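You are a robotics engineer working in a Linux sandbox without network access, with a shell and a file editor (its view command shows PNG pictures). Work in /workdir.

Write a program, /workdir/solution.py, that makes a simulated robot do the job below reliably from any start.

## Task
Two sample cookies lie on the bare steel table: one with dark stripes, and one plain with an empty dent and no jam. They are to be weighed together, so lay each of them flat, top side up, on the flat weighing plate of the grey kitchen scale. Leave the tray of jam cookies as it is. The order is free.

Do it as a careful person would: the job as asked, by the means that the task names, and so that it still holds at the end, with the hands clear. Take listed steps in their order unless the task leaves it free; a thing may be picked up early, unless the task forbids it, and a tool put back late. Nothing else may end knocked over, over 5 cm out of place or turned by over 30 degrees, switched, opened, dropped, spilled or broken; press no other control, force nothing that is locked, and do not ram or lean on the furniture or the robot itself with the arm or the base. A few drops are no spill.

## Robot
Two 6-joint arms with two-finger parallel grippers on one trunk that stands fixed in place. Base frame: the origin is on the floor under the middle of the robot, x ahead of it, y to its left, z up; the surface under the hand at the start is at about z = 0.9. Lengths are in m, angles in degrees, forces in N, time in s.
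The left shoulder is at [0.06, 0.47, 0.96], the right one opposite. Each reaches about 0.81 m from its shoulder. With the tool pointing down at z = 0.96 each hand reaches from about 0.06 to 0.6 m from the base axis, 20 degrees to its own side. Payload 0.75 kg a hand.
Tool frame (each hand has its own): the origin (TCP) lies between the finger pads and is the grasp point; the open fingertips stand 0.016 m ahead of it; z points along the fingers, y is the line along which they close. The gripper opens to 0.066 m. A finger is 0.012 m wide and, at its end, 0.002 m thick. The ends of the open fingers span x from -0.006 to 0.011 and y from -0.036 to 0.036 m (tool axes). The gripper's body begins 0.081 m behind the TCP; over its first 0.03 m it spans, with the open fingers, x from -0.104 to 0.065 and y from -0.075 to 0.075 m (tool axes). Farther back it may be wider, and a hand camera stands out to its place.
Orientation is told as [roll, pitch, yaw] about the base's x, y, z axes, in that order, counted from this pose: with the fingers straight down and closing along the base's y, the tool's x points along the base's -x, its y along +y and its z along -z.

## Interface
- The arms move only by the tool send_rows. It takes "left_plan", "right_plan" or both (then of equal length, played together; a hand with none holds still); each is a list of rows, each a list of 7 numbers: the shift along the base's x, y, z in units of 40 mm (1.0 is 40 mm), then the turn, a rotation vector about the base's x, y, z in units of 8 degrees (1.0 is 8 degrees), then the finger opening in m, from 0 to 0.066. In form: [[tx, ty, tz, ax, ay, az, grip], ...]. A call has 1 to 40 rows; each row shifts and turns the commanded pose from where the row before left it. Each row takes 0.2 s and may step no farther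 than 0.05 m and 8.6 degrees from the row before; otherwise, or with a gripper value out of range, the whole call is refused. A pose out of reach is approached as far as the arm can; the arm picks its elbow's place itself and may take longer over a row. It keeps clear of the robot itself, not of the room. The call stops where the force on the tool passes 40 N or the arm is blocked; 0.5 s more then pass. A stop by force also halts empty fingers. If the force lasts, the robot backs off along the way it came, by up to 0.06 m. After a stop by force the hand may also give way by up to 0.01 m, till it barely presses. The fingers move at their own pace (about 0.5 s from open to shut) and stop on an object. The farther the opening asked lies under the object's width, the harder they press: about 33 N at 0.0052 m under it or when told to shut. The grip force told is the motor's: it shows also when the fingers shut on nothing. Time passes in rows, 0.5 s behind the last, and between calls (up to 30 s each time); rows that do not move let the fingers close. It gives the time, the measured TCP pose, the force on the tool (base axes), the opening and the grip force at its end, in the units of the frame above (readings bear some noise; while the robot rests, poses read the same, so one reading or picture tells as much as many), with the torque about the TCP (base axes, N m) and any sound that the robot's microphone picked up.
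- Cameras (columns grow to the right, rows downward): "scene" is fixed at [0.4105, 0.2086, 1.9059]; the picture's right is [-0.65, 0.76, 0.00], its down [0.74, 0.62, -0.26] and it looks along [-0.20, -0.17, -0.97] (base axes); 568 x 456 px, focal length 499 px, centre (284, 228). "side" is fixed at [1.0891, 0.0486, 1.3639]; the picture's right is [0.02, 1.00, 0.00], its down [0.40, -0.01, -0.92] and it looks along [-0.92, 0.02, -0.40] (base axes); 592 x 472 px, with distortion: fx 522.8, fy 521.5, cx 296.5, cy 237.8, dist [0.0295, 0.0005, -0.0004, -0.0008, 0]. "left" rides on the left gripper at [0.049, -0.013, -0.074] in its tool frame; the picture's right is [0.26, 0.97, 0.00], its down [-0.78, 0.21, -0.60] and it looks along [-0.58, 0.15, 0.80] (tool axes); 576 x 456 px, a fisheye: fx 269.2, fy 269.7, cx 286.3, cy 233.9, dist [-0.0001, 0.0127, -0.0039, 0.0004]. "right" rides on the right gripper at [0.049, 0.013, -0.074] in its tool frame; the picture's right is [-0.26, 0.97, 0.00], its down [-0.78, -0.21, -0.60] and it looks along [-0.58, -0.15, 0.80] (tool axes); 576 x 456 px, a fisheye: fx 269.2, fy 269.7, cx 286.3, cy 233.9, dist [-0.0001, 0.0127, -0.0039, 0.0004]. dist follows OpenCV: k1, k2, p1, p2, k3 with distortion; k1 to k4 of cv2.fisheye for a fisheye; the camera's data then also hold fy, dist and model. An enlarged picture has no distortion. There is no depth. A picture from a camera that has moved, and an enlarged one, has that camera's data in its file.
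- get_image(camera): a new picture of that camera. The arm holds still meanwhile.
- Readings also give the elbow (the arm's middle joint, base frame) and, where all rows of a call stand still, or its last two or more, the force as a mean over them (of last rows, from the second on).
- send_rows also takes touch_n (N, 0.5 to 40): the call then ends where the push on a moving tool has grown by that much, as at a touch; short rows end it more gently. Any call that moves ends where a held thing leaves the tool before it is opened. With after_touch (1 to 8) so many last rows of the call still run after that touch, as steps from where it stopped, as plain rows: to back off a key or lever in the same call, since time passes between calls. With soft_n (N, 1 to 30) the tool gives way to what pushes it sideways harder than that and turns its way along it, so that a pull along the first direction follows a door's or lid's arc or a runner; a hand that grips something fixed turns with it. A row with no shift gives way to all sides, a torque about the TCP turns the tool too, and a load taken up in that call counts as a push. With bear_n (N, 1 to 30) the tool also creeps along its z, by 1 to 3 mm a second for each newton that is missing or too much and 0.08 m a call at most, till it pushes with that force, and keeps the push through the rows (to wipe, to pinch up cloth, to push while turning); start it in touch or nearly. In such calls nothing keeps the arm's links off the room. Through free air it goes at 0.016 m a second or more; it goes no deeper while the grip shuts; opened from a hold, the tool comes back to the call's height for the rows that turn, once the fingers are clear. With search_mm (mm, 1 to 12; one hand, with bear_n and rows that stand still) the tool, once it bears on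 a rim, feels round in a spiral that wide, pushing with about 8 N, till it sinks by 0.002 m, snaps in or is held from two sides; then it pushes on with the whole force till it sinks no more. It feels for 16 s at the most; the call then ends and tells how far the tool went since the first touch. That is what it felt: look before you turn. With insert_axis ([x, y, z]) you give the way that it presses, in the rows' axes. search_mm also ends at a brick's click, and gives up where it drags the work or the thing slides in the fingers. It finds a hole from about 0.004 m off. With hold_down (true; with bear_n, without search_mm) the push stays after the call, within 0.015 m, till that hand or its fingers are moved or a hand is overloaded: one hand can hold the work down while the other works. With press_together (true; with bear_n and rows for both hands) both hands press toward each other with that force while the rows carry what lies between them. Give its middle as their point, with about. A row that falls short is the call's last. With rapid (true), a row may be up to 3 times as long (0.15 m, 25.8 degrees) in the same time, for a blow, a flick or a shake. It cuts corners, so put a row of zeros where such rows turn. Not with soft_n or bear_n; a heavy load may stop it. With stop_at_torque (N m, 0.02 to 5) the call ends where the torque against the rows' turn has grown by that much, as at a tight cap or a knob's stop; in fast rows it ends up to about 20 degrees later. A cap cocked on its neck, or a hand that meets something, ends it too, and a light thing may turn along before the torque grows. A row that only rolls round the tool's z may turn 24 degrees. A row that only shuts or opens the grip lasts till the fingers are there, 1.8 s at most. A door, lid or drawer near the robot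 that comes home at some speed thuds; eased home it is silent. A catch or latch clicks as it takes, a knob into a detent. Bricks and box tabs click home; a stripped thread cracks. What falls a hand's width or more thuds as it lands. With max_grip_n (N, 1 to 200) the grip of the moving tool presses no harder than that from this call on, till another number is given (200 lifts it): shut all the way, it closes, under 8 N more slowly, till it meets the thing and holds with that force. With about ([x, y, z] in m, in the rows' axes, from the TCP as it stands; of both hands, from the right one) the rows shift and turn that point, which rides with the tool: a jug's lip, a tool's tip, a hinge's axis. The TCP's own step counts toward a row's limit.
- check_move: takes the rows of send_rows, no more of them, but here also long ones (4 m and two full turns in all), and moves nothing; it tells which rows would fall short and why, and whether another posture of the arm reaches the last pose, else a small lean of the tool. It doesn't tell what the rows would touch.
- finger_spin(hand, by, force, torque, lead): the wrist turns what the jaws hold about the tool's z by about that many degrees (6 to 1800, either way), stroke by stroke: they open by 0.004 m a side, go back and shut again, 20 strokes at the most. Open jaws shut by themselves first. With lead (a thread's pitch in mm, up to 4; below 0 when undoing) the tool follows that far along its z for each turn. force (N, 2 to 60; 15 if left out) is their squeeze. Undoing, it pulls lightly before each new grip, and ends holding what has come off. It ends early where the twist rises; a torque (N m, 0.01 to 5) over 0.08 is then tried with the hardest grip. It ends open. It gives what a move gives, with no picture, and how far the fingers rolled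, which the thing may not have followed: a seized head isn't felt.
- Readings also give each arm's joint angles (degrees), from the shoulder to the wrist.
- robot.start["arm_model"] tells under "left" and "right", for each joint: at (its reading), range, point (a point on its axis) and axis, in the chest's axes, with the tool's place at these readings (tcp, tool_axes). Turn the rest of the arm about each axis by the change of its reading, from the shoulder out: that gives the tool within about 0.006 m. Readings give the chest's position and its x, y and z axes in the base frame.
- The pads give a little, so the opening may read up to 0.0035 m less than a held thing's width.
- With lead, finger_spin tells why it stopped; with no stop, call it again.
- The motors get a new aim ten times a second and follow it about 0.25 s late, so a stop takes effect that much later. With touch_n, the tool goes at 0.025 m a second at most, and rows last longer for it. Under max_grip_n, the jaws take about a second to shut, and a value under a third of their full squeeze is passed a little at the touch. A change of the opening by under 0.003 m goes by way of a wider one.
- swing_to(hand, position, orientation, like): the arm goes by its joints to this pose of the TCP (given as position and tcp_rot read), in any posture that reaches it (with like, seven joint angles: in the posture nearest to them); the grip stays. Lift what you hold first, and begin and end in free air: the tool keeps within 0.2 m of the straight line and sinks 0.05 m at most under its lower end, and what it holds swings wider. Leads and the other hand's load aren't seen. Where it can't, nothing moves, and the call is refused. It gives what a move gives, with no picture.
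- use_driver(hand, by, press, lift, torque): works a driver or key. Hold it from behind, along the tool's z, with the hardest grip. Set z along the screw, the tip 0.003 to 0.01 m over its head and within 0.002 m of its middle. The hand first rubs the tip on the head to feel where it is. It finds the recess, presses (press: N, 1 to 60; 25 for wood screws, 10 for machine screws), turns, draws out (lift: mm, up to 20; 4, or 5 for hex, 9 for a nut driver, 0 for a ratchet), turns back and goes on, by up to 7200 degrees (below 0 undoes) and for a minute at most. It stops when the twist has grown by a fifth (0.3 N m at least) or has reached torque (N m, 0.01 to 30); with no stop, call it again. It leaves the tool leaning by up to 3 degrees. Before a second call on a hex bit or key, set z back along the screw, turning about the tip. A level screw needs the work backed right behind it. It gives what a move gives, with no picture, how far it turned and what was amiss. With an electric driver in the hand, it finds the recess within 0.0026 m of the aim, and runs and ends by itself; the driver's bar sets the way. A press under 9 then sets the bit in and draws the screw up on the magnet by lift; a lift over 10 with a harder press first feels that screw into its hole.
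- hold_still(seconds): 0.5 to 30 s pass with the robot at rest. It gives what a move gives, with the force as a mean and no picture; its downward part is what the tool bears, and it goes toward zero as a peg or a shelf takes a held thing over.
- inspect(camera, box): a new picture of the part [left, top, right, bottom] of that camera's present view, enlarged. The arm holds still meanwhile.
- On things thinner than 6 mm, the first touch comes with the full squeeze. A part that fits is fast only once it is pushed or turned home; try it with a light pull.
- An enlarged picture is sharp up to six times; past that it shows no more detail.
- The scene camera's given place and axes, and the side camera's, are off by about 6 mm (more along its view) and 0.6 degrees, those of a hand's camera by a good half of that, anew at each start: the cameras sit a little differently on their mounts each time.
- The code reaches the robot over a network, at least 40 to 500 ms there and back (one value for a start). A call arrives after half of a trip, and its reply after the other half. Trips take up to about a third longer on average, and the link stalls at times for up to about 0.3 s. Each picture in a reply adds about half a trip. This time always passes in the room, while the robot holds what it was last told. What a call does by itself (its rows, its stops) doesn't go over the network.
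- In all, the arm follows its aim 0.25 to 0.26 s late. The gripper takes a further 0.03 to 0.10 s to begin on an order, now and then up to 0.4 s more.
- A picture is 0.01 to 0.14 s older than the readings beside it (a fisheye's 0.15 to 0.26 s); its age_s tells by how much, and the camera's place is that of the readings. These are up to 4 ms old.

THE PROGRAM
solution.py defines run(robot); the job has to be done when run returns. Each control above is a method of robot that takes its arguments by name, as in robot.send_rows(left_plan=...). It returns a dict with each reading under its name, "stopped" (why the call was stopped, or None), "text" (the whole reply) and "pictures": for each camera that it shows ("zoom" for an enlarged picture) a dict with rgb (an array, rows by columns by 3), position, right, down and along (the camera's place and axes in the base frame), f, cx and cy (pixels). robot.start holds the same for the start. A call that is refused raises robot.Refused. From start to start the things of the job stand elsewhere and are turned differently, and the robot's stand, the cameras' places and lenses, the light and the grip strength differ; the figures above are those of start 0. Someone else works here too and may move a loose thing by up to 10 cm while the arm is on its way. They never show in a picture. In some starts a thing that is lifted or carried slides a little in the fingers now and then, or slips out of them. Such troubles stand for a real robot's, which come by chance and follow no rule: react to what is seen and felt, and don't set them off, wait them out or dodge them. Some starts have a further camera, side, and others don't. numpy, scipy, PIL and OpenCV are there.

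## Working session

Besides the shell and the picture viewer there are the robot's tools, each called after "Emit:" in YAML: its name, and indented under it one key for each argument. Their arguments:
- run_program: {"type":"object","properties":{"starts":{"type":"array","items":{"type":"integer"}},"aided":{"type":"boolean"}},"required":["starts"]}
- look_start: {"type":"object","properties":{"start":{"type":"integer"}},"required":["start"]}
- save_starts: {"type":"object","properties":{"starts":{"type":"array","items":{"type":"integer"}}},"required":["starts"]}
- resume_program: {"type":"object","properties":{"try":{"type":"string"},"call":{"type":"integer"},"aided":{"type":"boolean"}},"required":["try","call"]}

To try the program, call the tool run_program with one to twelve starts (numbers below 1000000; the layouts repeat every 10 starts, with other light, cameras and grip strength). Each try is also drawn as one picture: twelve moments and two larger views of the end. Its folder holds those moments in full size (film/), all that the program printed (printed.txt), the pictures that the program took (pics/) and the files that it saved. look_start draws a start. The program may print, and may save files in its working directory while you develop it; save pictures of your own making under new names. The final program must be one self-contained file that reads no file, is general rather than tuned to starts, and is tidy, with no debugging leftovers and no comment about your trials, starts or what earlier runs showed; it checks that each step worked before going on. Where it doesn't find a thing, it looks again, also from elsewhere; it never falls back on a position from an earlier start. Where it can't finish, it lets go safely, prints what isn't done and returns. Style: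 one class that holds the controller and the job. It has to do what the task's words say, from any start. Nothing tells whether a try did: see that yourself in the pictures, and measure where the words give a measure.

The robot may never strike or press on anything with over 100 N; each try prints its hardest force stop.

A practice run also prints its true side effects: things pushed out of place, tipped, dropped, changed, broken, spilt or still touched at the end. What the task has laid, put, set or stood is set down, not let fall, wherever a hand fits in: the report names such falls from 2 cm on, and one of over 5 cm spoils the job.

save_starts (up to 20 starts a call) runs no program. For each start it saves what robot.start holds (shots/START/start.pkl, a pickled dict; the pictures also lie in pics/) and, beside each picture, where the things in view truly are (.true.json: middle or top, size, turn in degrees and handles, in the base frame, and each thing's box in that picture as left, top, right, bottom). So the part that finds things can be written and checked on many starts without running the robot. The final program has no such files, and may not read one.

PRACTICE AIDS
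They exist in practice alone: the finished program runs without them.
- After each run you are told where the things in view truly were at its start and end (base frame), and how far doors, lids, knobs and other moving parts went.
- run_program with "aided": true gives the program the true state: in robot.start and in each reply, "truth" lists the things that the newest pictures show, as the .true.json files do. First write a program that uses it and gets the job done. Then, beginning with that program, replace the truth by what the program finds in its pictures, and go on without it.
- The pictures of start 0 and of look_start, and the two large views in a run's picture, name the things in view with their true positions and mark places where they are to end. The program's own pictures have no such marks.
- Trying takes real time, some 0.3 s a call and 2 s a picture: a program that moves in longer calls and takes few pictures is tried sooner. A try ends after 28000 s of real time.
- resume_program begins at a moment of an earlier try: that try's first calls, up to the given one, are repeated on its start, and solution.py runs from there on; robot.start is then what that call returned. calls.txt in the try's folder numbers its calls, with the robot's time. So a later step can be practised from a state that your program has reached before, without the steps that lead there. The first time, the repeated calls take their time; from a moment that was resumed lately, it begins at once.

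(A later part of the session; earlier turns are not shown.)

View /workdir/dev/m_scene0.png

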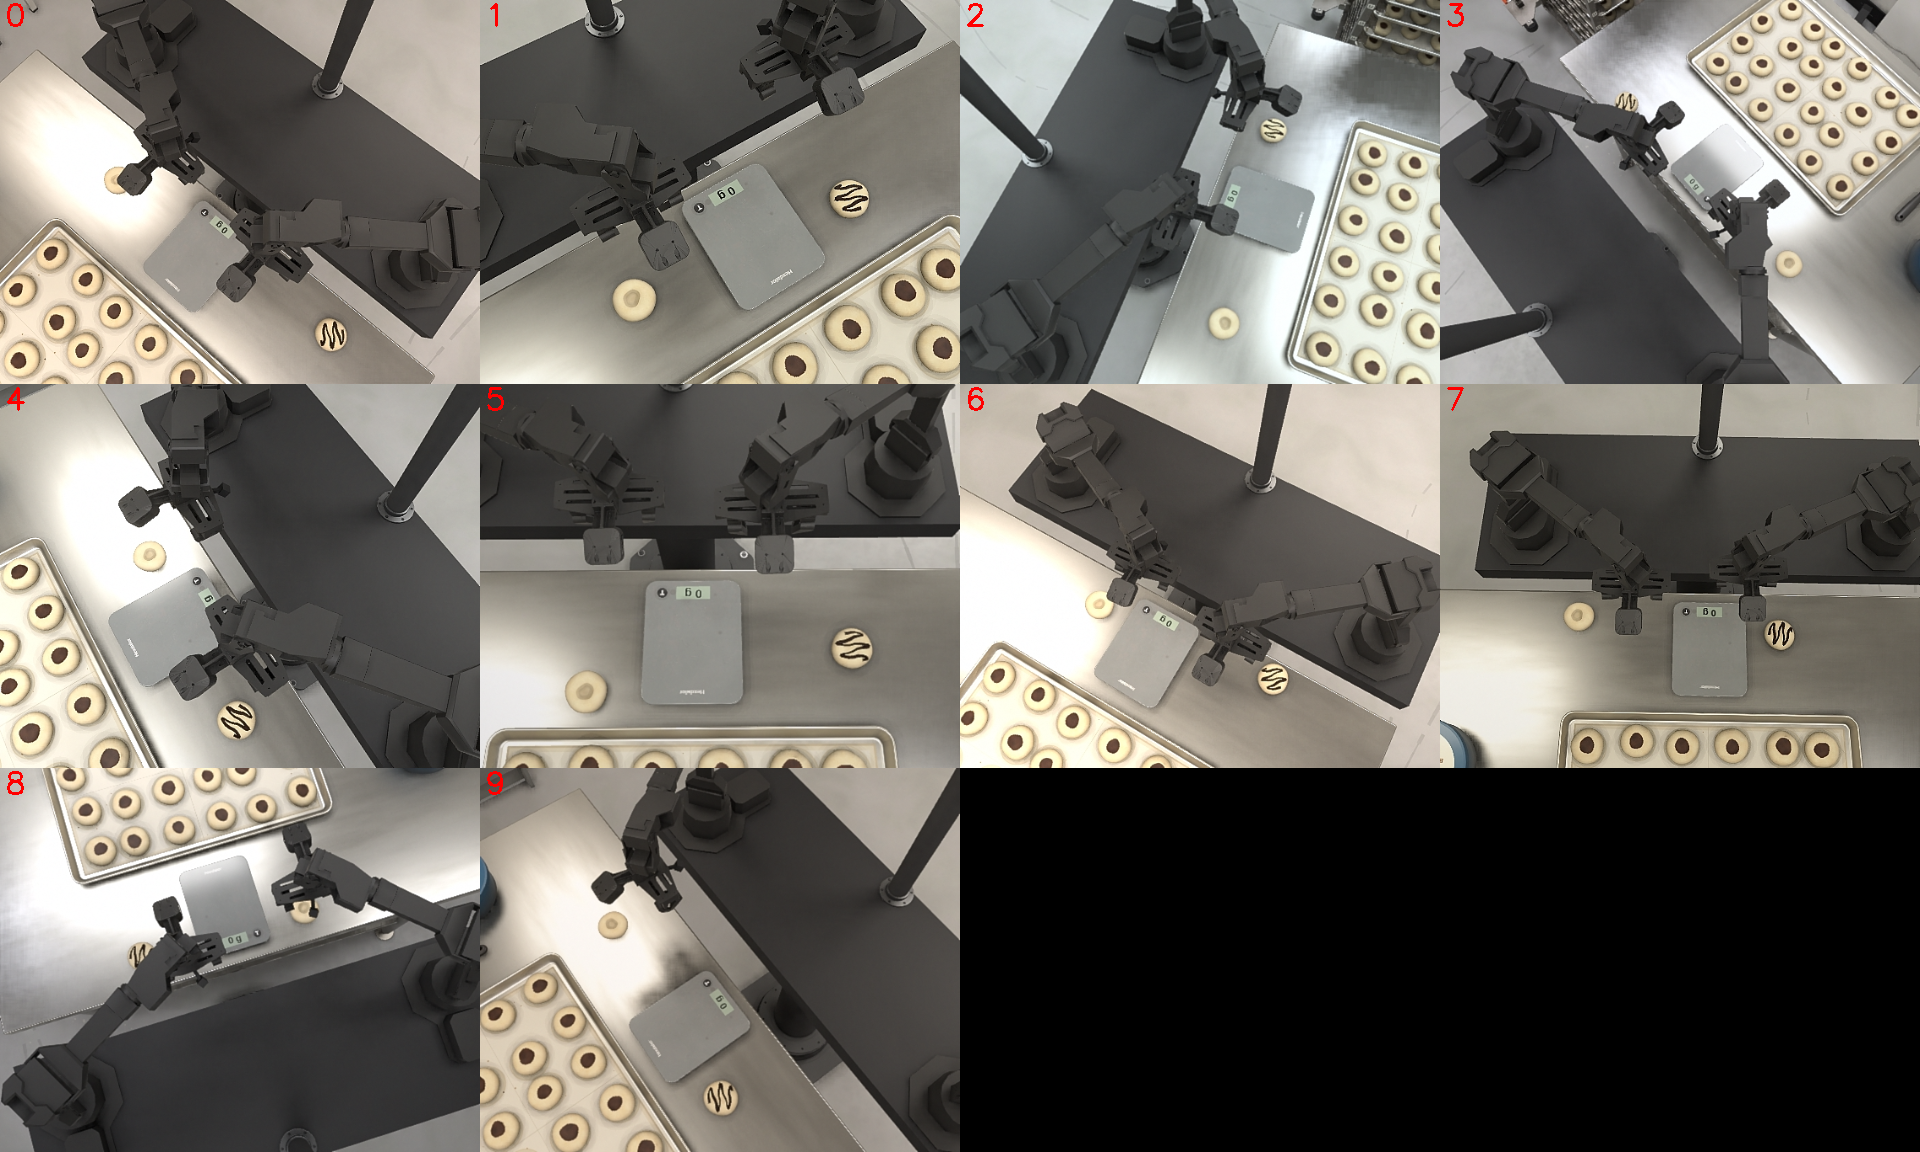

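View /workdir/dev/m_scene1.png

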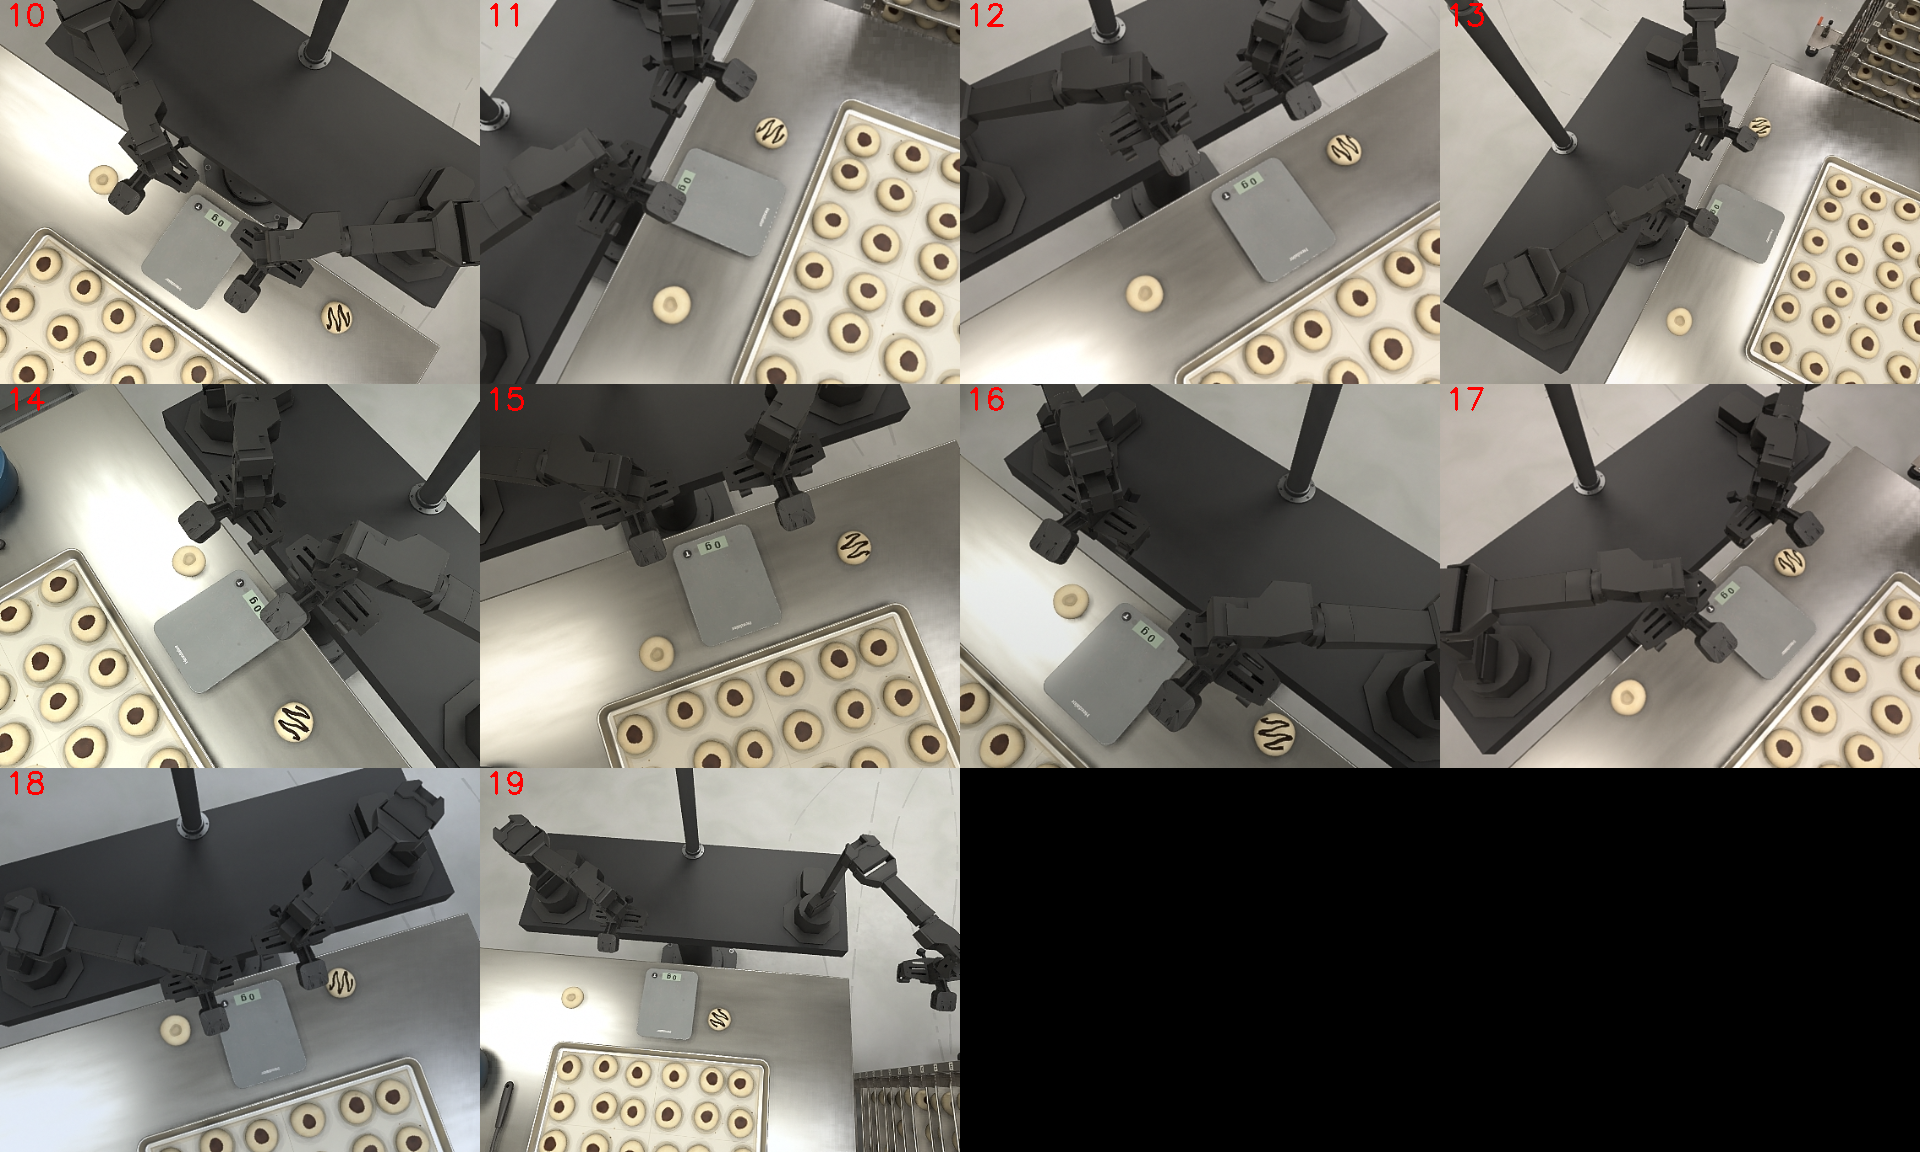

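View /workdir/dev/m_right0.png

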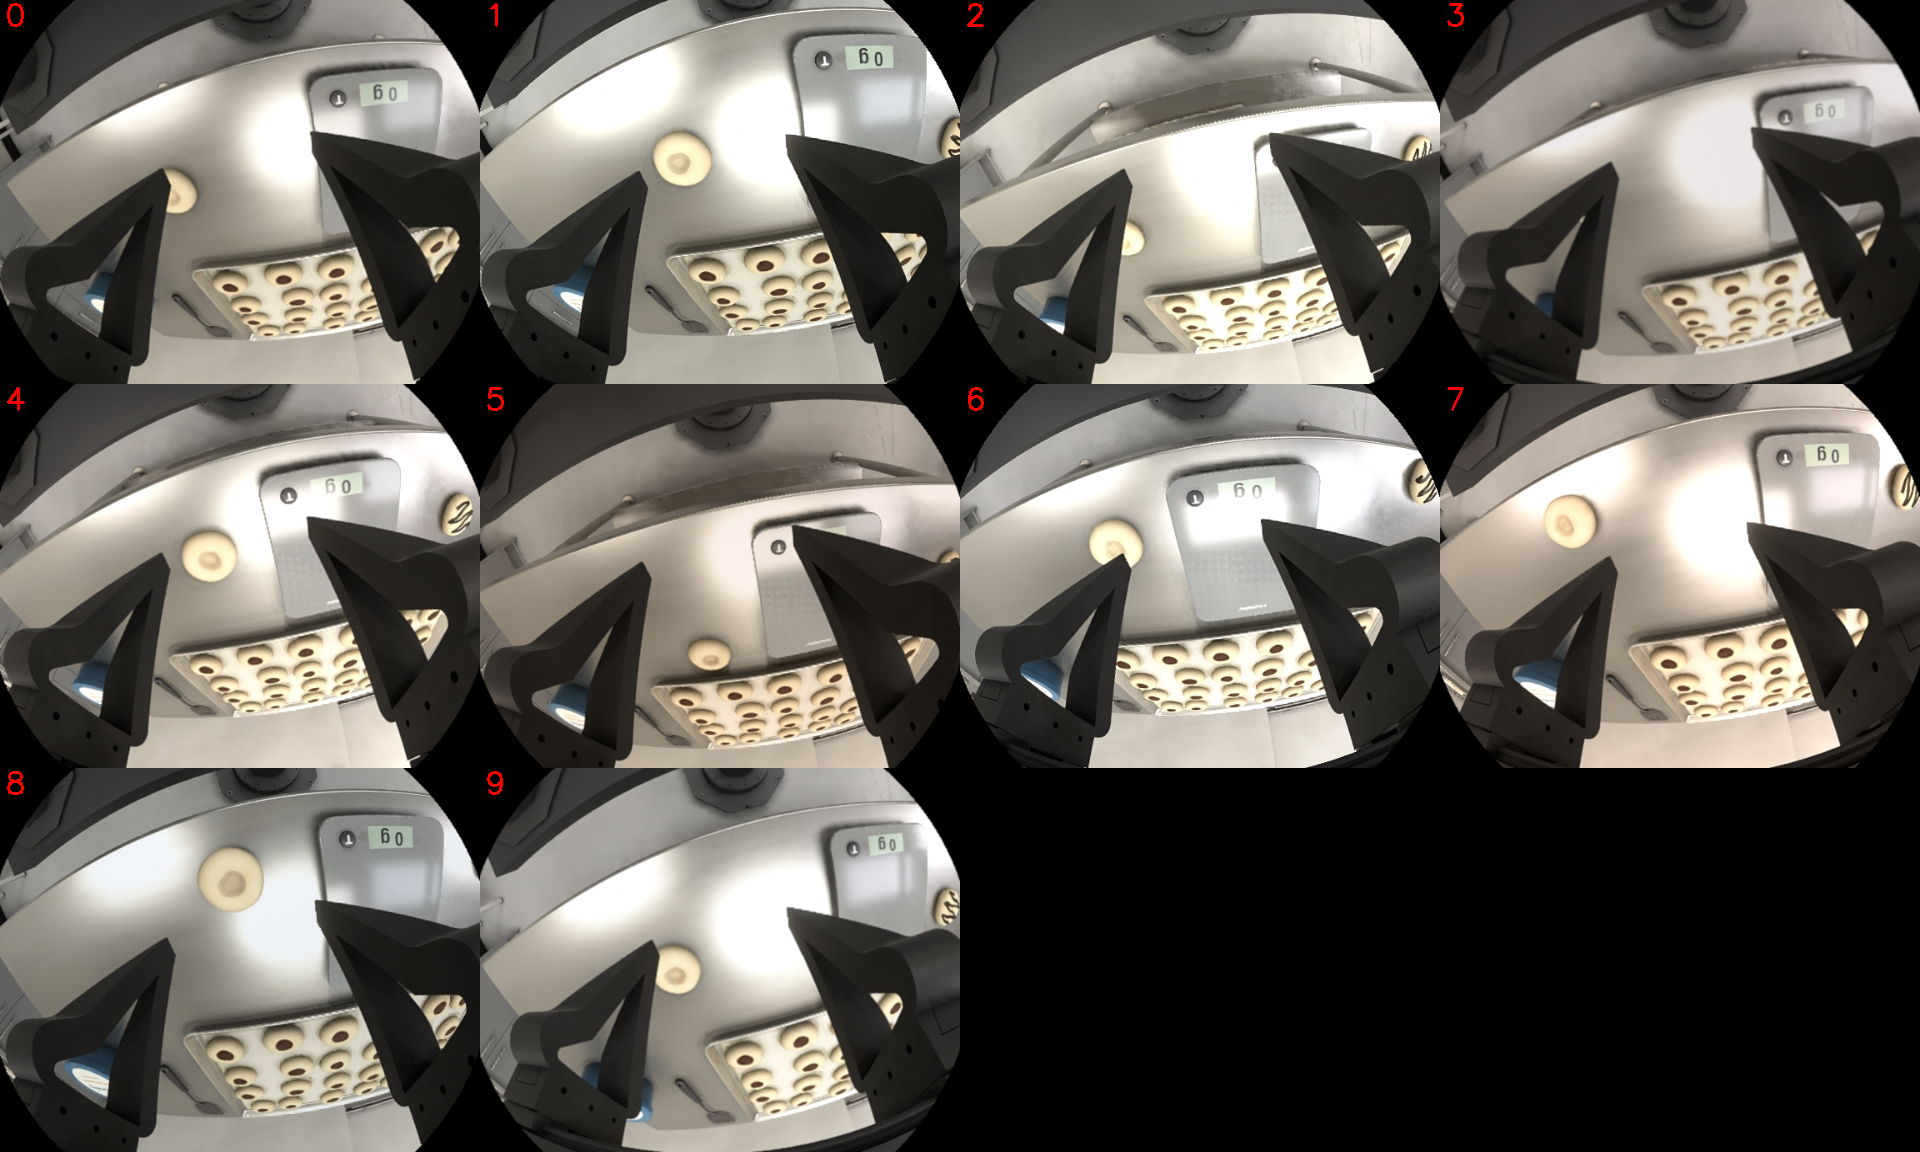

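```bash
cd /workdir; cat > dev/base.py <<'E'
import numpy as np, cv2, pickle
from scipy.spatial.transform import Rotation as Ro
R0=np.diag([-1.,1,-1])
def rpy(r,p,y): return Ro.from_euler('xyz',[r,p,y],degrees=True).as_matrix()@R0
class B:
    def __init__(s,robot):
        s.r=robot; s.last=robot.start; s.truth={}
        s.upd(robot.start)
        s.cmd={h:[s.pos(h),s.rot(h)] for h in('left','right')}
        s.grip={h:min(0.066,s.last[h+'_width']) for h in('left','right')}
    def upd(s,o):
        if 'left_position' in o: s.last=o
        t=o.get('truth')
        if t:
            if isinstance(t,dict): t=t['things']
            for x in t: s.truth[x['name']]=x
        return o
    def pos(s,h): return np.array(s.last[h+'_position'])
    def rot(s,h): return rpy(*s.last[h+'_tcp_rot'])
    def move(s,goals,step=0.03,hold=0,nmin=1,**kw):
        n=nmin;d={}
        for h,(p,R,g) in goals.items():
            dp=np.zeros(3) if p is None else np.array(p)-s.cmd[h][0]
            dr=np.zeros(3) if R is None else Ro.from_matrix(R@s.cmd[h][1].T).as_rotvec(degrees=True)
            if g is not None: s.grip[h]=g
            d[h]=(dp,dr); n=max(n,int(np.ceil(np.linalg.norm(dp)/step)),int(np.ceil(np.linalg.norm(dr)/8)))
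        plans={h+'_plan':[[*map(float,dp/n/0.04),*map(float,dr/n/8),s.grip[h]]]*n+[[0,0,0,0,0,0,s.grip[h]]]*hold for h,(dp,dr) in d.items()}
        o=s.upd(s.r.send_rows(**plans,**kw))
        for h,(dp,dr) in d.items():
            s.cmd[h]=[s.cmd[h][0]+dp,Ro.from_rotvec(dr,degrees=True).as_matrix()@s.cmd[h][1]]
            print(f"t={o['time']:.1f}",h,'cmd',s.cmd[h][0].round(4),'pos',o[h+'_position'],o[h+'_tcp_rot'],'F',o[h+'_ft_force'],'w',o[h+'_width'],o[h+'_gripper_force'],o['stopped'],list(o.get('pictures',{})))
        return o
    def tr(s,*names):
        for n in names or ('striped cookie','plain test cookie'):
            t=s.truth.get(n); print('   TRUTH',n,t['centre'],'tilt',t['tilt'],'yaw',t['yaw'],t['foot_top_z'])
E
cat dev/base.py > solution.py; cat >> solution.py <<'E'
def run(robot):
    b=B(robot)
    o=robot.inspect(camera='side',box=[75,290,150,350]); print(o['text'],list(o))
    o=robot.inspect(camera='side',box=[460,270,535,330])
    o=robot.inspect(camera='side',box=[310,110,420,200])
    o=robot.inspect(camera='scene',box=[355,365,430,425])
    c=np.array(b.truth['plain test cookie']['centre'])
    c2=np.array(b.truth['striped cookie']['centre'])
    o=b.move({'right':([c[0]-0.02,c[1],1.0],rpy(0,0,0),0.066),'left':([c2[0],c2[1]-0.1,1.0],rpy(0,0,-90),0.066)})
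    print(o['text'],list(o))
    o=b.move({'right':([c[0]-0.02,c[1],0.95],rpy(0,0,0),0.066),'left':([c2[0],c2[1]-0.1,0.95],rpy(0,0,-90),0.066)})
    o=b.move({'right':(None,None,None)})
    o=b.move({'right':(None,None,None)})
    o=robot.get_image(camera='right'); print(o['text'],list(o))
    o=robot.inspect(camera='side',box=[50,240,190,350])
    o=robot.inspect(camera='side',box=[385,220,525,330])
    o=b.move({'right':([c[0]-0.06,c[1],0.95],rpy(0,0,0),0.066)})
    o=b.move({'right':([c[0]-0.06,c[1],0.90],rpy(0,0,0),0.066)},step=0.003,touch_n=3)
    print(o['text'])
    o=b.move({'right':(None,None,None)})
    o=robot.get_image(camera='right')
    o=robot.inspect(camera='side',box=[50,240,190,350])
E
```

```text
(no output)
```

Emit:
run_program:
  starts: [0]
  aided: true

```text
start 0: the program ran to its end; ended at 10 s after 16 calls; force stops 0; side effects: none; picture: runs/002_start0/film.png
truly, at the start (base frame, m): striped cookie middle [0.332, 0.397, 0.91], turned -45.0 degrees; kitchen scale pan top [0.408, 0.05, 0.918], turned -90.0 degrees; plain test cookie middle [0.379, -0.228, 0.91], turned 142.0 degrees; kitchen scale tare button middle [0.304, -0.005, 0.919], slid to -0.0 (shut 0.0, open 0.002); kitchen scale middle [0.39, 0.05, 0.909], turned -90.0 degrees; jam cookie middle [0.598, -0.109, 0.913], turned -45.0 degrees; jam cookie middle [0.608, 0.209, 0.913], turned 128.0 degrees; jam cookie middle [0.604, 0.098, 0.913], turned -115.0 degrees; jam cookie middle [0.608, -0.009, 0.913], turned -63.0 degrees; jam cookie middle [0.61, 0.295, 0.912], turned 18.0 degrees; jam cookie middle [0.61, -0.217, 0.913], turned 56.0 degrees; jam cookie middle [0.706, 0.203, 0.913], turned 180.0 degrees
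truly, at the end (base frame, m): striped cookie middle [0.332, 0.397, 0.91], turned -45.0 degrees; kitchen scale pan top [0.408, 0.05, 0.918], turned -90.0 degrees; plain test cookie middle [0.379, -0.228, 0.91], turned 142.0 degrees; kitchen scale tare button middle [0.304, -0.005, 0.919], slid to -0.0 (shut 0.0, open 0.002); kitchen scale middle [0.39, 0.05, 0.909], turned -90.0 degrees; jam cookie middle [0.61, 0.295, 0.912], turned 18.0 degrees; jam cookie middle [0.61, -0.217, 0.913], turned 56.0 degrees; jam cookie middle [0.608, 0.209, 0.913], turned 128.0 degrees; jam cookie middle [0.598, -0.109, 0.913], turned -45.0 degrees; jam cookie middle [0.604, 0.098, 0.913], turned -115.0 degrees; jam cookie middle [0.608, -0.009, 0.913], turned -63.0 degrees; jam cookie middle [0.716, 0.301, 0.913], turned -85.0 degrees; jam cookie middle [0.706, 0.203, 0.913], turned 180.0 degrees; jam cookie middle [0.717, -0.213, 0.913], turned -165.0 degrees; jam cookie middle [0.706, -0.09, 0.913], turned 58.0 degrees; jam cookie middle [0.71, 0.094, 0.913], turned -5.0 degrees
truly, parts that move: kitchen scale tare button slides from 0 (shut) to 2 (open) mm: -0 at the start, -0 to -0 on the way, -0 at the end
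0, 1.0, 0.0], [0.0, 0.0, 1.0]] ['stopped', 'text', 'time', 'left_position', 'left_tcp_rot', 'left_ft_force', 'left_ft_torque', 'left_width', 'left_gripper_force', 'left_joint angles', 'left_elbow', 'right_position', 'right_tcp_rot', 'right_ft_force', 'right_ft_torque', 'right_width', 'right_gripper_force', 'right_joint angles', 'right_elbow', "left joints allow a turn about the tool's z of", "right joints allow a turn about the tool's z of", 'chest position', 'chest axes', 'truth', 'pictures']
t=4.2 right cmd [ 0.359 -0.228  0.95 ] pos [0.3575, -0.2282, 0.9587] [0.9, -0.5, -0.2] F [0.1, 1.2, 5.7] w 0.0659 0.0 None []
t=4.2 left cmd [0.332 0.297 0.95 ] pos [0.3311, 0.297, 0.9574] [-0.9, -0.6, -90.0] F [1.0, -1.6, 6.8] w 0.0662 0.1 None []
t=5.0 right cmd [ 0.359 -0.228  0.95 ] pos [0.3573, -0.2284, 0.9578] [0.9, -0.5, -0.2] F [0.0, 1.6, 5.5] w 0.0659 0.1 None []
t=5.7 right cmd [ 0.359 -0.228  0.95 ] pos [0.3572, -0.2285, 0.9575] [0.9, -0.5, -0.2] F [0.0, 1.1, 4.2] w 0.0659 0.1 None []
taken ['stopped', 'text', 'taken', 'truth', 'pictures']
t=6.9 right cmd [ 0.319 -0.228  0.95 ] pos [0.3194, -0.23, 0.9474] [-0.2, 0.9, -0.2] F [10.7, 9.1, 0.3] w 0.0659 0.0 None []
t=8.9 right cmd [ 0.319 -0.228  0.9  ] pos [0.3176, -0.23, 0.9376] [0.4, 0.2, -0.1] F [-0.1, 0.4, -3.5] w 0.0659 0.1 stopped in row 7 (right hand): the force on the tool changed by as much as was asked; the commanded pose now lies on the row's line, as far along as the tool got []
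time: 8.9
left_position: [0.331, 0.2978, 0.9556]
left_tcp_rot: [-0.9, -0.5, -90.0]
left_ft_force: [1.9, 0.6, 1.5]
left_ft_torque: [0.1, 0.34, 0.02]
left_width: 0.0662
left_gripper_force: 0.1
left_joint angles: [31.9, -3.2, 0.0, 114.2, 0.9, 69.5, -58.4]
left_elbow: [0.0959, 0.4497, 1.2625]
right_position: [0.3176, -0.23, 0.9376]
right_tcp_rot: [0.4, 0.2, -0.1]
right_ft_force: [-0.1, 0.4, -3.5]
right_ft_torque: [0.22, -0.27, 0.01]
right_width: 0.0659
right_gripper_force: 0.1
right_joint angles: [42.7, 3.2, 0.0, 110.2, 0.5, 66.5, 42.6]
right_elbow: [0.1183, -0.4168, 1.2571]
right joints allow a turn about the tool's z of: [130.0, -210.0]
chest position: [-0.0, -0.0001, 0.9601]
chest axes: [[1.0, 0.0, 0.0], [0.0, 1.0, 0.0], [0.0, 0.0, 1.0]]
stopped in row 7 (right hand): the force on the tool changed by as much as was asked; the commanded pose now lies on the row's line, as far along as the tool got
t=9.7 right cmd [ 0.319 -0.228  0.9  ] pos [0.3174, -0.2298, 0.9377] [0.4, 0.2, -0.1] F [-0.1, -0.7, -2.9] w 0.0659 0.1 None []
```

```bash
cd /workdir; ls runs/002_start0 runs/002_start0/pics runs/002_start0/film; cat runs/002_start0/calls.txt | cut -c1-200; cat > dev/mont.py <<'E'
import sys,cv2,numpy as np,os
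out,cols,w=sys.argv[1],int(sys.argv[2]),int(sys.argv[3]); fs=sys.argv[4:]
h=int(w*0.8); ims=[]
for f in fs:
    im=cv2.imread(f); k=min(w/im.shape[1],h/im.shape[0]); im=cv2.resize(im,None,fx=k,fy=k,interpolation=cv2.INTER_AREA if k<1 else cv2.INTER_CUBIC)[:h,:w]
    c=np.zeros((h,w,3),np.uint8); c[:im.shape[0],:im.shape[1]]=im
    p=f.split('/'); cv2.putText(c,(p[-3]+' ' if len(p)>2 else '')+p[-1][:-4],(3,14),0,0.45,(0,0,255),1); ims.append(c)
while len(ims)%cols: ims.append(np.zeros_like(ims[0]))
cv2.imwrite(out,np.vstack([np.hstack(ims[i:i+cols]) for i in range(0,len(ims),cols)]))
E
python3 dev/mont.py dev/a.png 3 560 runs/002_start0/pics/*zoom*.png runs/002_start0/pics/0[01][1-9]*right.png; cat runs/002_start0/pics/001*.json
```

```text
runs/002_start0:
calls.txt
film
film.png
pics
printed.txt
solution.py

runs/002_start0/film:
00_0s.png
01_0s.png
02_0s.png
03_6s.png
04_6s.png
05_6s.png
06_6s.png
07_6s.png
08_6s.png
09_10s.png
10_10s.png
11_10s.png

runs/002_start0/pics:
000_left.json
000_left.png
000_right.json
000_right.png
000_scene.json
000_scene.png
000_side.json
000_side.png
001_zoom.json
001_zoom.png
002_zoom.json
002_zoom.png
003_zoom.json
003_zoom.png
004_zoom.json
004_zoom.png
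010_right.json
010_right.png
011_zoom.json
011_zoom.png
012_zoom.json
012_zoom.png
016_right.json
016_right.png
017_zoom.json
017_zoom.png
1 0.1 s inspect
2 0.1 s inspect
3 0.2 s inspect
4 0.3 s inspect
5 3.3 s send_rows
6 4.2 s send_rows
7 5.0 s send_rows
8 5.7 s send_rows
9 5.8 s get_image
10 5.8 s inspect
11 5.9 s inspect
12 6.9 s send_rows
13 8.9 s send_rows
14 9.7 s send_rows
15 9.7 s get_image
16 9.8 s inspect
{"position": [1.0891, 0.0486, 1.3639], "right": [0.0193, 0.9998, 0.0], "down": [0.4, -0.0077, -0.9165], "along": [-0.9163, 0.0177, -0.4001], "f": 4148.3, "cx": 1747.8, "cy": -413.0, "age_s": 0.091}
```

View /workdir/dev/a.png

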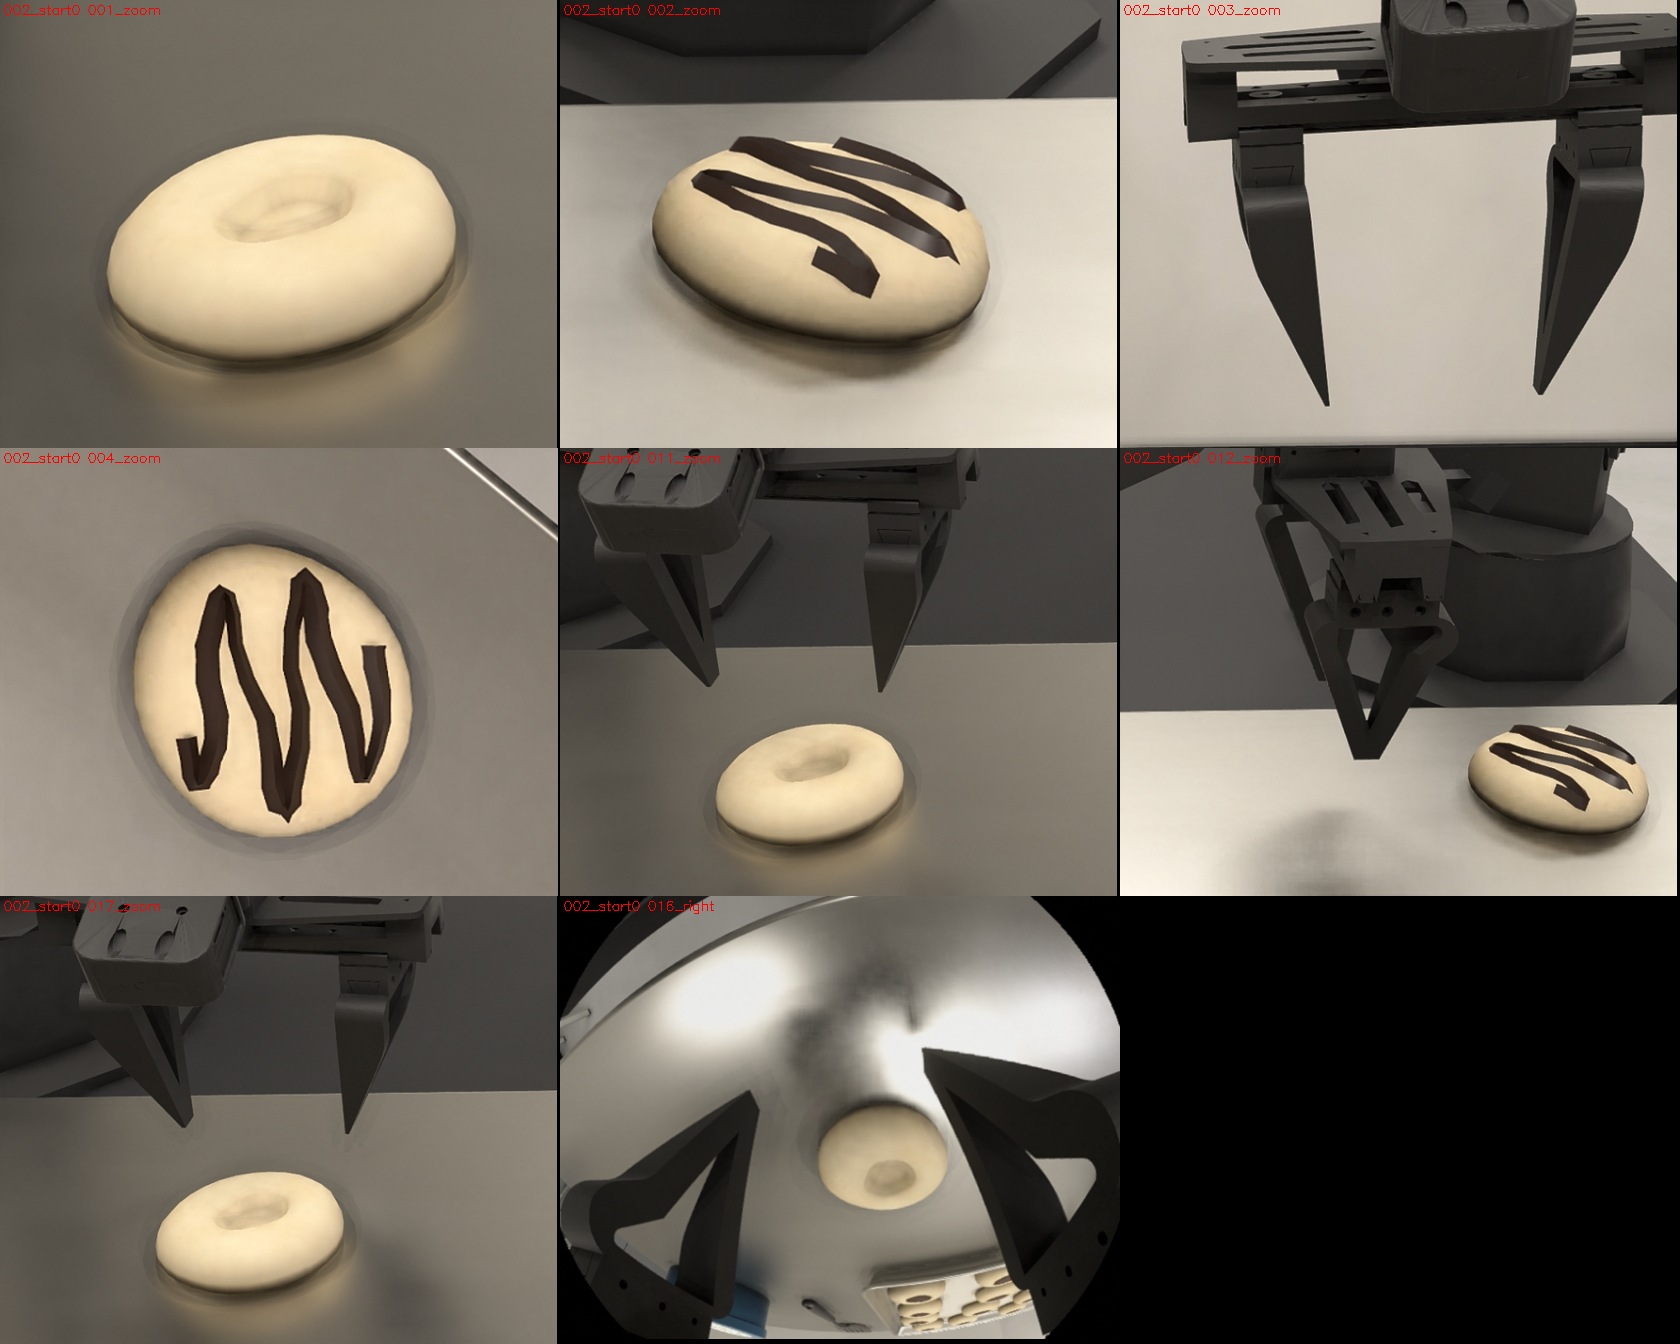

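```bash
cd /workdir; cat >> dev/base.py <<'E'
    def zoom(s,p,half=55,cam='side'):
        c=s.r.start['pictures'][cam] if cam in s.r.start.get('pictures',{}) else s.r.get_image(camera=cam)['pictures'][cam]
        d=np.array(p)-c['position']; z=d@c['along']
        u=c['cx']+c['f']*(d@c['right'])/z; v=c['cy']+c['f']*(d@c['down'])/z
        return s.upd(s.r.inspect(camera=cam,box=[int(max(0,u-half)),int(v-half*.8),int(min(c['rgb'].shape[1],u+half)),int(v+half*.8)]))
    def pic(s,cam): return s.upd(s.r.get_image(camera=cam))['pictures'][cam]
E
cat dev/base.py > solution.py; cat >> solution.py <<'E'
def run(robot):
    b=B(robot)
    for h,n,gn in (('right','plain test cookie',12),('left','striped cookie',12)):
        c=np.array(b.truth[n]['centre'])
        b.move({h:([c[0]-0.045,c[1],0.98],rpy(0,0,0),0.066)})
        for z in (0.93,0.92,0.915,0.91,0.905,0.9,0.895):
            b.move({h:([c[0]-0.045,c[1],z],None,None)},step=0.01)
        b.pic(h); b.zoom(c); b.tr(n)
        b.move({h:([c[0]-0.045,c[1],0.917],None,None)},step=0.01)
        b.move({h:([c[0]-0.0,c[1],0.917],None,None)},step=0.005)
        b.pic(h); b.zoom(c); b.tr(n)
        b.move({h:(None,None,0.0)},hold=4,max_grip_n=gn)
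        b.pic(h); b.tr(n)
        b.move({h:([c[0]-0.0,c[1],0.96],None,None)},step=0.005)
        b.pic(h); b.zoom(c+[0,0,0.03]); b.tr(n)
        robot.hold_still(seconds=5)
        b.move({h:(None,None,None)})
        b.zoom(c+[0,0,0.03]); b.tr(n)
        b.move({h:([c[0]-0.0,c[1],0.91],None,None)},step=0.005)
        b.move({h:(None,None,0.066)},hold=2)
        b.move({h:([c[0]-0.03,c[1],0.98],None,None)},step=0.01)
E
```

```text
(no output)
```

Emit:
run_program:
  starts: [0]
  aided: true

```text
start 0: the program ran to its end; ended at 64 s after 50 calls; force stops 1, the hardest at 46 N; side effects: plain is still touched; picture: runs/003_start0/film.png
truly, at the start (base frame, m): striped cookie middle [0.332, 0.397, 0.91], turned -45.0 degrees; kitchen scale pan top [0.408, 0.05, 0.918], turned -90.0 degrees; plain test cookie middle [0.379, -0.228, 0.91], turned 142.0 degrees; kitchen scale tare button middle [0.304, -0.005, 0.919], slid to -0.0 (shut 0.0, open 0.002); kitchen scale middle [0.39, 0.05, 0.909], turned -90.0 degrees; jam cookie middle [0.598, -0.109, 0.913], turned -45.0 degrees; jam cookie middle [0.608, 0.209, 0.913], turned 128.0 degrees; jam cookie middle [0.604, 0.098, 0.913], turned -115.0 degrees; jam cookie middle [0.608, -0.009, 0.913], turned -63.0 degrees; jam cookie middle [0.61, 0.295, 0.912], turned 18.0 degrees; jam cookie middle [0.61, -0.217, 0.913], turned 56.0 degrees; jam cookie middle [0.706, 0.203, 0.913], turned 180.0 degrees
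truly, at the end (base frame, m): striped cookie middle [0.332, 0.459, 0.91], turned -41.0 degrees; kitchen scale pan top [0.408, 0.05, 0.918], turned -90.0 degrees; plain test cookie middle [0.361, -0.237, 0.963], turned 132.0 degrees; kitchen scale tare button middle [0.304, -0.005, 0.919], slid to -0.0 (shut 0.0, open 0.002); jam cookie middle [0.61, -0.217, 0.913], turned 56.0 degrees; jam cookie middle [0.598, -0.109, 0.913], turned -45.0 degrees; kitchen scale middle [0.39, 0.05, 0.909], turned -90.0 degrees; jam cookie middle [0.61, 0.295, 0.912], turned 18.0 degrees; jam cookie middle [0.608, -0.009, 0.913], turned -63.0 degrees; jam cookie middle [0.608, 0.209, 0.913], turned 128.0 degrees; jam cookie middle [0.717, -0.213, 0.913], turned -165.0 degrees; jam cookie middle [0.706, -0.09, 0.913], turned 58.0 degrees; jam cookie middle [0.604, 0.098, 0.913], turned -115.0 degrees; jam cookie middle [0.716, 0.301, 0.913], turned -85.0 degrees; jam cookie middle [0.714, -0.007, 0.913], turned 158.0 degrees; cookie tin lid middle [0.66, -0.55, 0.965], turned -90.0 degrees
truly, parts that move: kitchen scale tare button slides from 0 (shut) to 2 (open) mm: -0 at the start, -0 to -0 on the way, -0 at the end
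4 left cmd [0.287 0.397 0.98 ] pos [0.2862, 0.3972, 0.9819] [-0.2, 1.0, 0.0] F [12.3, -4.8, 2.9] w 0.0662 0.1 None []
t=32.9 left cmd [0.287 0.397 0.93 ] pos [0.285, 0.3981, 0.938] [-0.7, -0.8, 0.1] F [1.4, -1.5, 7.1] w 0.0662 0.1 None []
t=33.9 left cmd [0.287 0.397 0.92 ] pos [0.2859, 0.3977, 0.9279] [-0.7, -0.8, 0.1] F [0.3, -0.9, 7.8] w 0.0662 0.1 None []
t=34.6 left cmd [0.287 0.397 0.915] pos [0.2852, 0.398, 0.9228] [-0.7, -0.8, 0.1] F [0.2, -0.6, 8.1] w 0.0662 0.2 None []
t=35.4 left cmd [0.287 0.397 0.91 ] pos [0.2856, 0.3985, 0.9178] [-0.7, -0.8, 0.1] F [0.4, -1.8, 8.0] w 0.0662 0.1 None []
t=36.1 left cmd [0.287 0.397 0.905] pos [0.2864, 0.3981, 0.9169] [-0.8, -1.0, -0.6] F [-0.4, 1.7, 28.0] w 0.0653 0.0 None []
t=37.1 left cmd [0.287 0.397 0.9  ] pos [0.2868, 0.398, 0.917] [-0.9, -1.3, -1.5] F [-2.0, 3.1, 4.9] w 0.0656 0.0 stopped in row 1 (left hand): the force on the tool passed its limit at 46 N (the readings are from after the stop); the commanded pose is now the measured one []
t=37.9 left cmd [0.287 0.397 0.895] pos [0.287, 0.3979, 0.9171] [-0.9, -1.4, -1.8] F [-0.6, 2.3, 22.0] w 0.0656 0.1 None []
   TRUTH striped cookie [0.332, 0.397, 0.91] tilt 0 yaw -45.0 [0.9, 0.92]
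t=39.2 left cmd [0.287 0.397 0.917] pos [0.2837, 0.3992, 0.9266] [-0.5, -0.1, -1.2] F [2.3, 0.4, -11.0] w 0.0658 0.0 None []
t=41.5 left cmd [0.332 0.397 0.917] pos [0.3287, 0.3977, 0.9337] [-0.8, -1.3, -1.2] F [-12.5, 1.2, -2.7] w 0.0658 0.1 None []
   TRUTH striped cookie [0.332, 0.397, 0.91] tilt 0 yaw -45.0 [0.9, 0.92]
t=48.1 left cmd [0.332 0.397 0.917] pos [0.3325, 0.3967, 0.9355] [-1.1, -1.7, -1.1] F [-5.2, 0.7, 2.1] w 0.0001 7.2 None []
   TRUTH striped cookie [0.335, 0.424, 0.91] tilt 0 yaw -41.0 [0.9, 0.92]
t=50.7 left cmd [0.332 0.397 0.96 ] pos [0.3301, 0.398, 0.9675] [-0.6, 0.2, -1.1] F [0.8, -0.5, -10.2] w 0.0001 7.1 None []
   TRUTH striped cookie [0.335, 0.424, 0.91] tilt 0 yaw -41.0 [0.9, 0.92]
t=57.2 left cmd [0.332 0.397 0.96 ] pos [0.3314, 0.3976, 0.9699] [-0.7, -0.1, -1.1] F [3.8, -1.1, -5.6] w 0.0001 6.9 None []
   TRUTH striped cookie [0.335, 0.424, 0.91] tilt 0 yaw -41.0 [0.9, 0.92]
t=59.8 left cmd [0.332 0.397 0.91 ] pos [0.3339, 0.3973, 0.9347] [-1.2, -2.2, -1.0] F [2.3, -0.6, 21.7] w 0.0001 6.8 None []
t=61.4 left cmd [0.332 0.397 0.91 ] pos [0.3347, 0.396, 0.9337] [-1.3, -2.6, -1.3] F [-1.0, -3.2, 15.4] w 0.0651 0.0 None []
t=63.5 left cmd [0.302 0.397 0.98 ] pos [0.3022, 0.399, 0.9882] [-0.7, 0.1, -1.1] F [1.6, 1.4, -10.5] w 0.0656 0.0 None []
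```

```bash
cd /workdir; head -24 runs/003_start0/printed.txt; python3 dev/mont.py dev/a.png 4 440 $(ls runs/003_start0/pics/*.png | grep -v 000_)
```

```text
t=1.8 right cmd [ 0.334 -0.228  0.98 ] pos [0.3336, -0.2271, 0.9771] [-0.6, 1.0, -0.1] F [10.0, 10.2, 1.7] w 0.0659 0.1 None []
t=3.3 right cmd [ 0.334 -0.228  0.93 ] pos [0.3326, -0.2291, 0.9391] [0.7, -0.4, 0.0] F [0.9, 0.7, 5.8] w 0.0659 0.0 None []
t=4.3 right cmd [ 0.334 -0.228  0.92 ] pos [0.3332, -0.2289, 0.9289] [0.7, -0.4, 0.0] F [0.7, 1.4, 6.3] w 0.0659 0.1 None []
t=5.0 right cmd [ 0.334 -0.228  0.915] pos [0.3334, -0.2287, 0.9242] [0.6, -0.4, 0.0] F [0.5, 0.0, 6.2] w 0.0659 0.0 None []
t=5.8 right cmd [ 0.334 -0.228  0.91 ] pos [0.3331, -0.2287, 0.9186] [0.7, -0.4, 0.0] F [0.0, -0.5, 7.1] w 0.0659 0.2 None []
t=6.5 right cmd [ 0.334 -0.228  0.905] pos [0.3335, -0.2283, 0.9183] [0.9, -0.6, 0.2] F [3.8, 2.6, 18.1] w 0.0654 0.0 None []
t=7.3 right cmd [ 0.334 -0.228  0.9  ] pos [0.334, -0.2283, 0.9182] [1.4, -1.1, 0.6] F [0.5, 0.5, 26.1] w 0.0647 0.1 None []
t=8.1 right cmd [ 0.334 -0.228  0.895] pos [0.3342, -0.2281, 0.9179] [1.8, -1.5, 0.8] F [-2.0, -1.5, 35.0] w 0.0639 0.2 None []
   TRUTH plain test cookie [0.379, -0.228, 0.91] tilt 0 yaw 142.0 [0.9, 0.92]
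t=9.4 right cmd [ 0.334 -0.228  0.917] pos [0.3309, -0.2314, 0.9198] [0.6, -0.1, -0.2] F [-7.5, -7.8, -3.0] w 0.0662 0.0 None []
t=11.7 right cmd [ 0.379 -0.228  0.917] pos [0.3753, -0.2302, 0.9213] [0.7, -0.2, -0.1] F [-11.4, -8.0, -1.5] w 0.0662 0.1 None []
   TRUTH plain test cookie [0.389, -0.236, 0.91] tilt 0 yaw 133.0 [0.9, 0.92]
t=13.6 right cmd [ 0.379 -0.228  0.917] pos [0.3765, -0.2299, 0.9217] [0.6, -0.1, -0.1] F [-1.7, -1.3, 2.6] w 0.0647 9.7 None []
   TRUTH plain test cookie [0.39, -0.236, 0.91] tilt 0 yaw 133.0 [0.9, 0.92]
t=16.1 right cmd [ 0.379 -0.228  0.96 ] pos [0.3761, -0.2308, 0.9503] [-0.5, 1.4, -0.1] F [1.4, 1.2, -9.0] w 0.0647 9.5 None []
   TRUTH plain test cookie [0.389, -0.237, 0.938] tilt 2 yaw 132.0 [0.927, 0.95]
t=22.5 right cmd [ 0.379 -0.228  0.96 ] pos [0.3766, -0.23, 0.9526] [-0.2, 1.2, -0.2] F [4.3, 3.4, -5.7] w 0.0647 10.0 None []
   TRUTH plain test cookie [0.39, -0.237, 0.941] tilt 2 yaw 132.0 [0.93, 0.952]
t=25.7 right cmd [ 0.379 -0.228  0.91 ] pos [0.3779, -0.2293, 0.9208] [1.1, -0.6, -0.2] F [0.8, 1.1, 11.5] w 0.0646 10.1 None []
t=26.9 right cmd [ 0.379 -0.228  0.91 ] pos [0.3778, -0.2292, 0.9206] [1.1, -0.6, -0.2] F [1.0, 0.9, 10.8] w 0.0645 9.3 None []
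t=29.0 right cmd [ 0.349 -0.228  0.98 ] pos [0.3466, -0.231, 0.9713] [-0.5, 1.5, -0.1] F [1.8, 1.5, -8.6] w 0.0643 8.3 None []
t=31.4 left cmd [0.287 0.397 0.98 ] pos [0.2862, 0.3972, 0.9819] [-0.2, 1.0, 0.0] F [12.3, -4.8, 2.9] w 0.0662 0.1 None []
t=32.9 left cmd [0.287 0.397 0.93 ] pos [0.285, 0.3981, 0.938] [-0.7, -0.8, 0.1] F [1.4, -1.5, 7.1] w 0.0662 0.1 None []
t=33.9 left cmd [0.287 0.397 0.92 ] pos [0.2859, 0.3977, 0.9279] [-0.7, -0.8, 0.1] F [0.3, -0.9, 7.8] w 0.0662 0.1 None []
```

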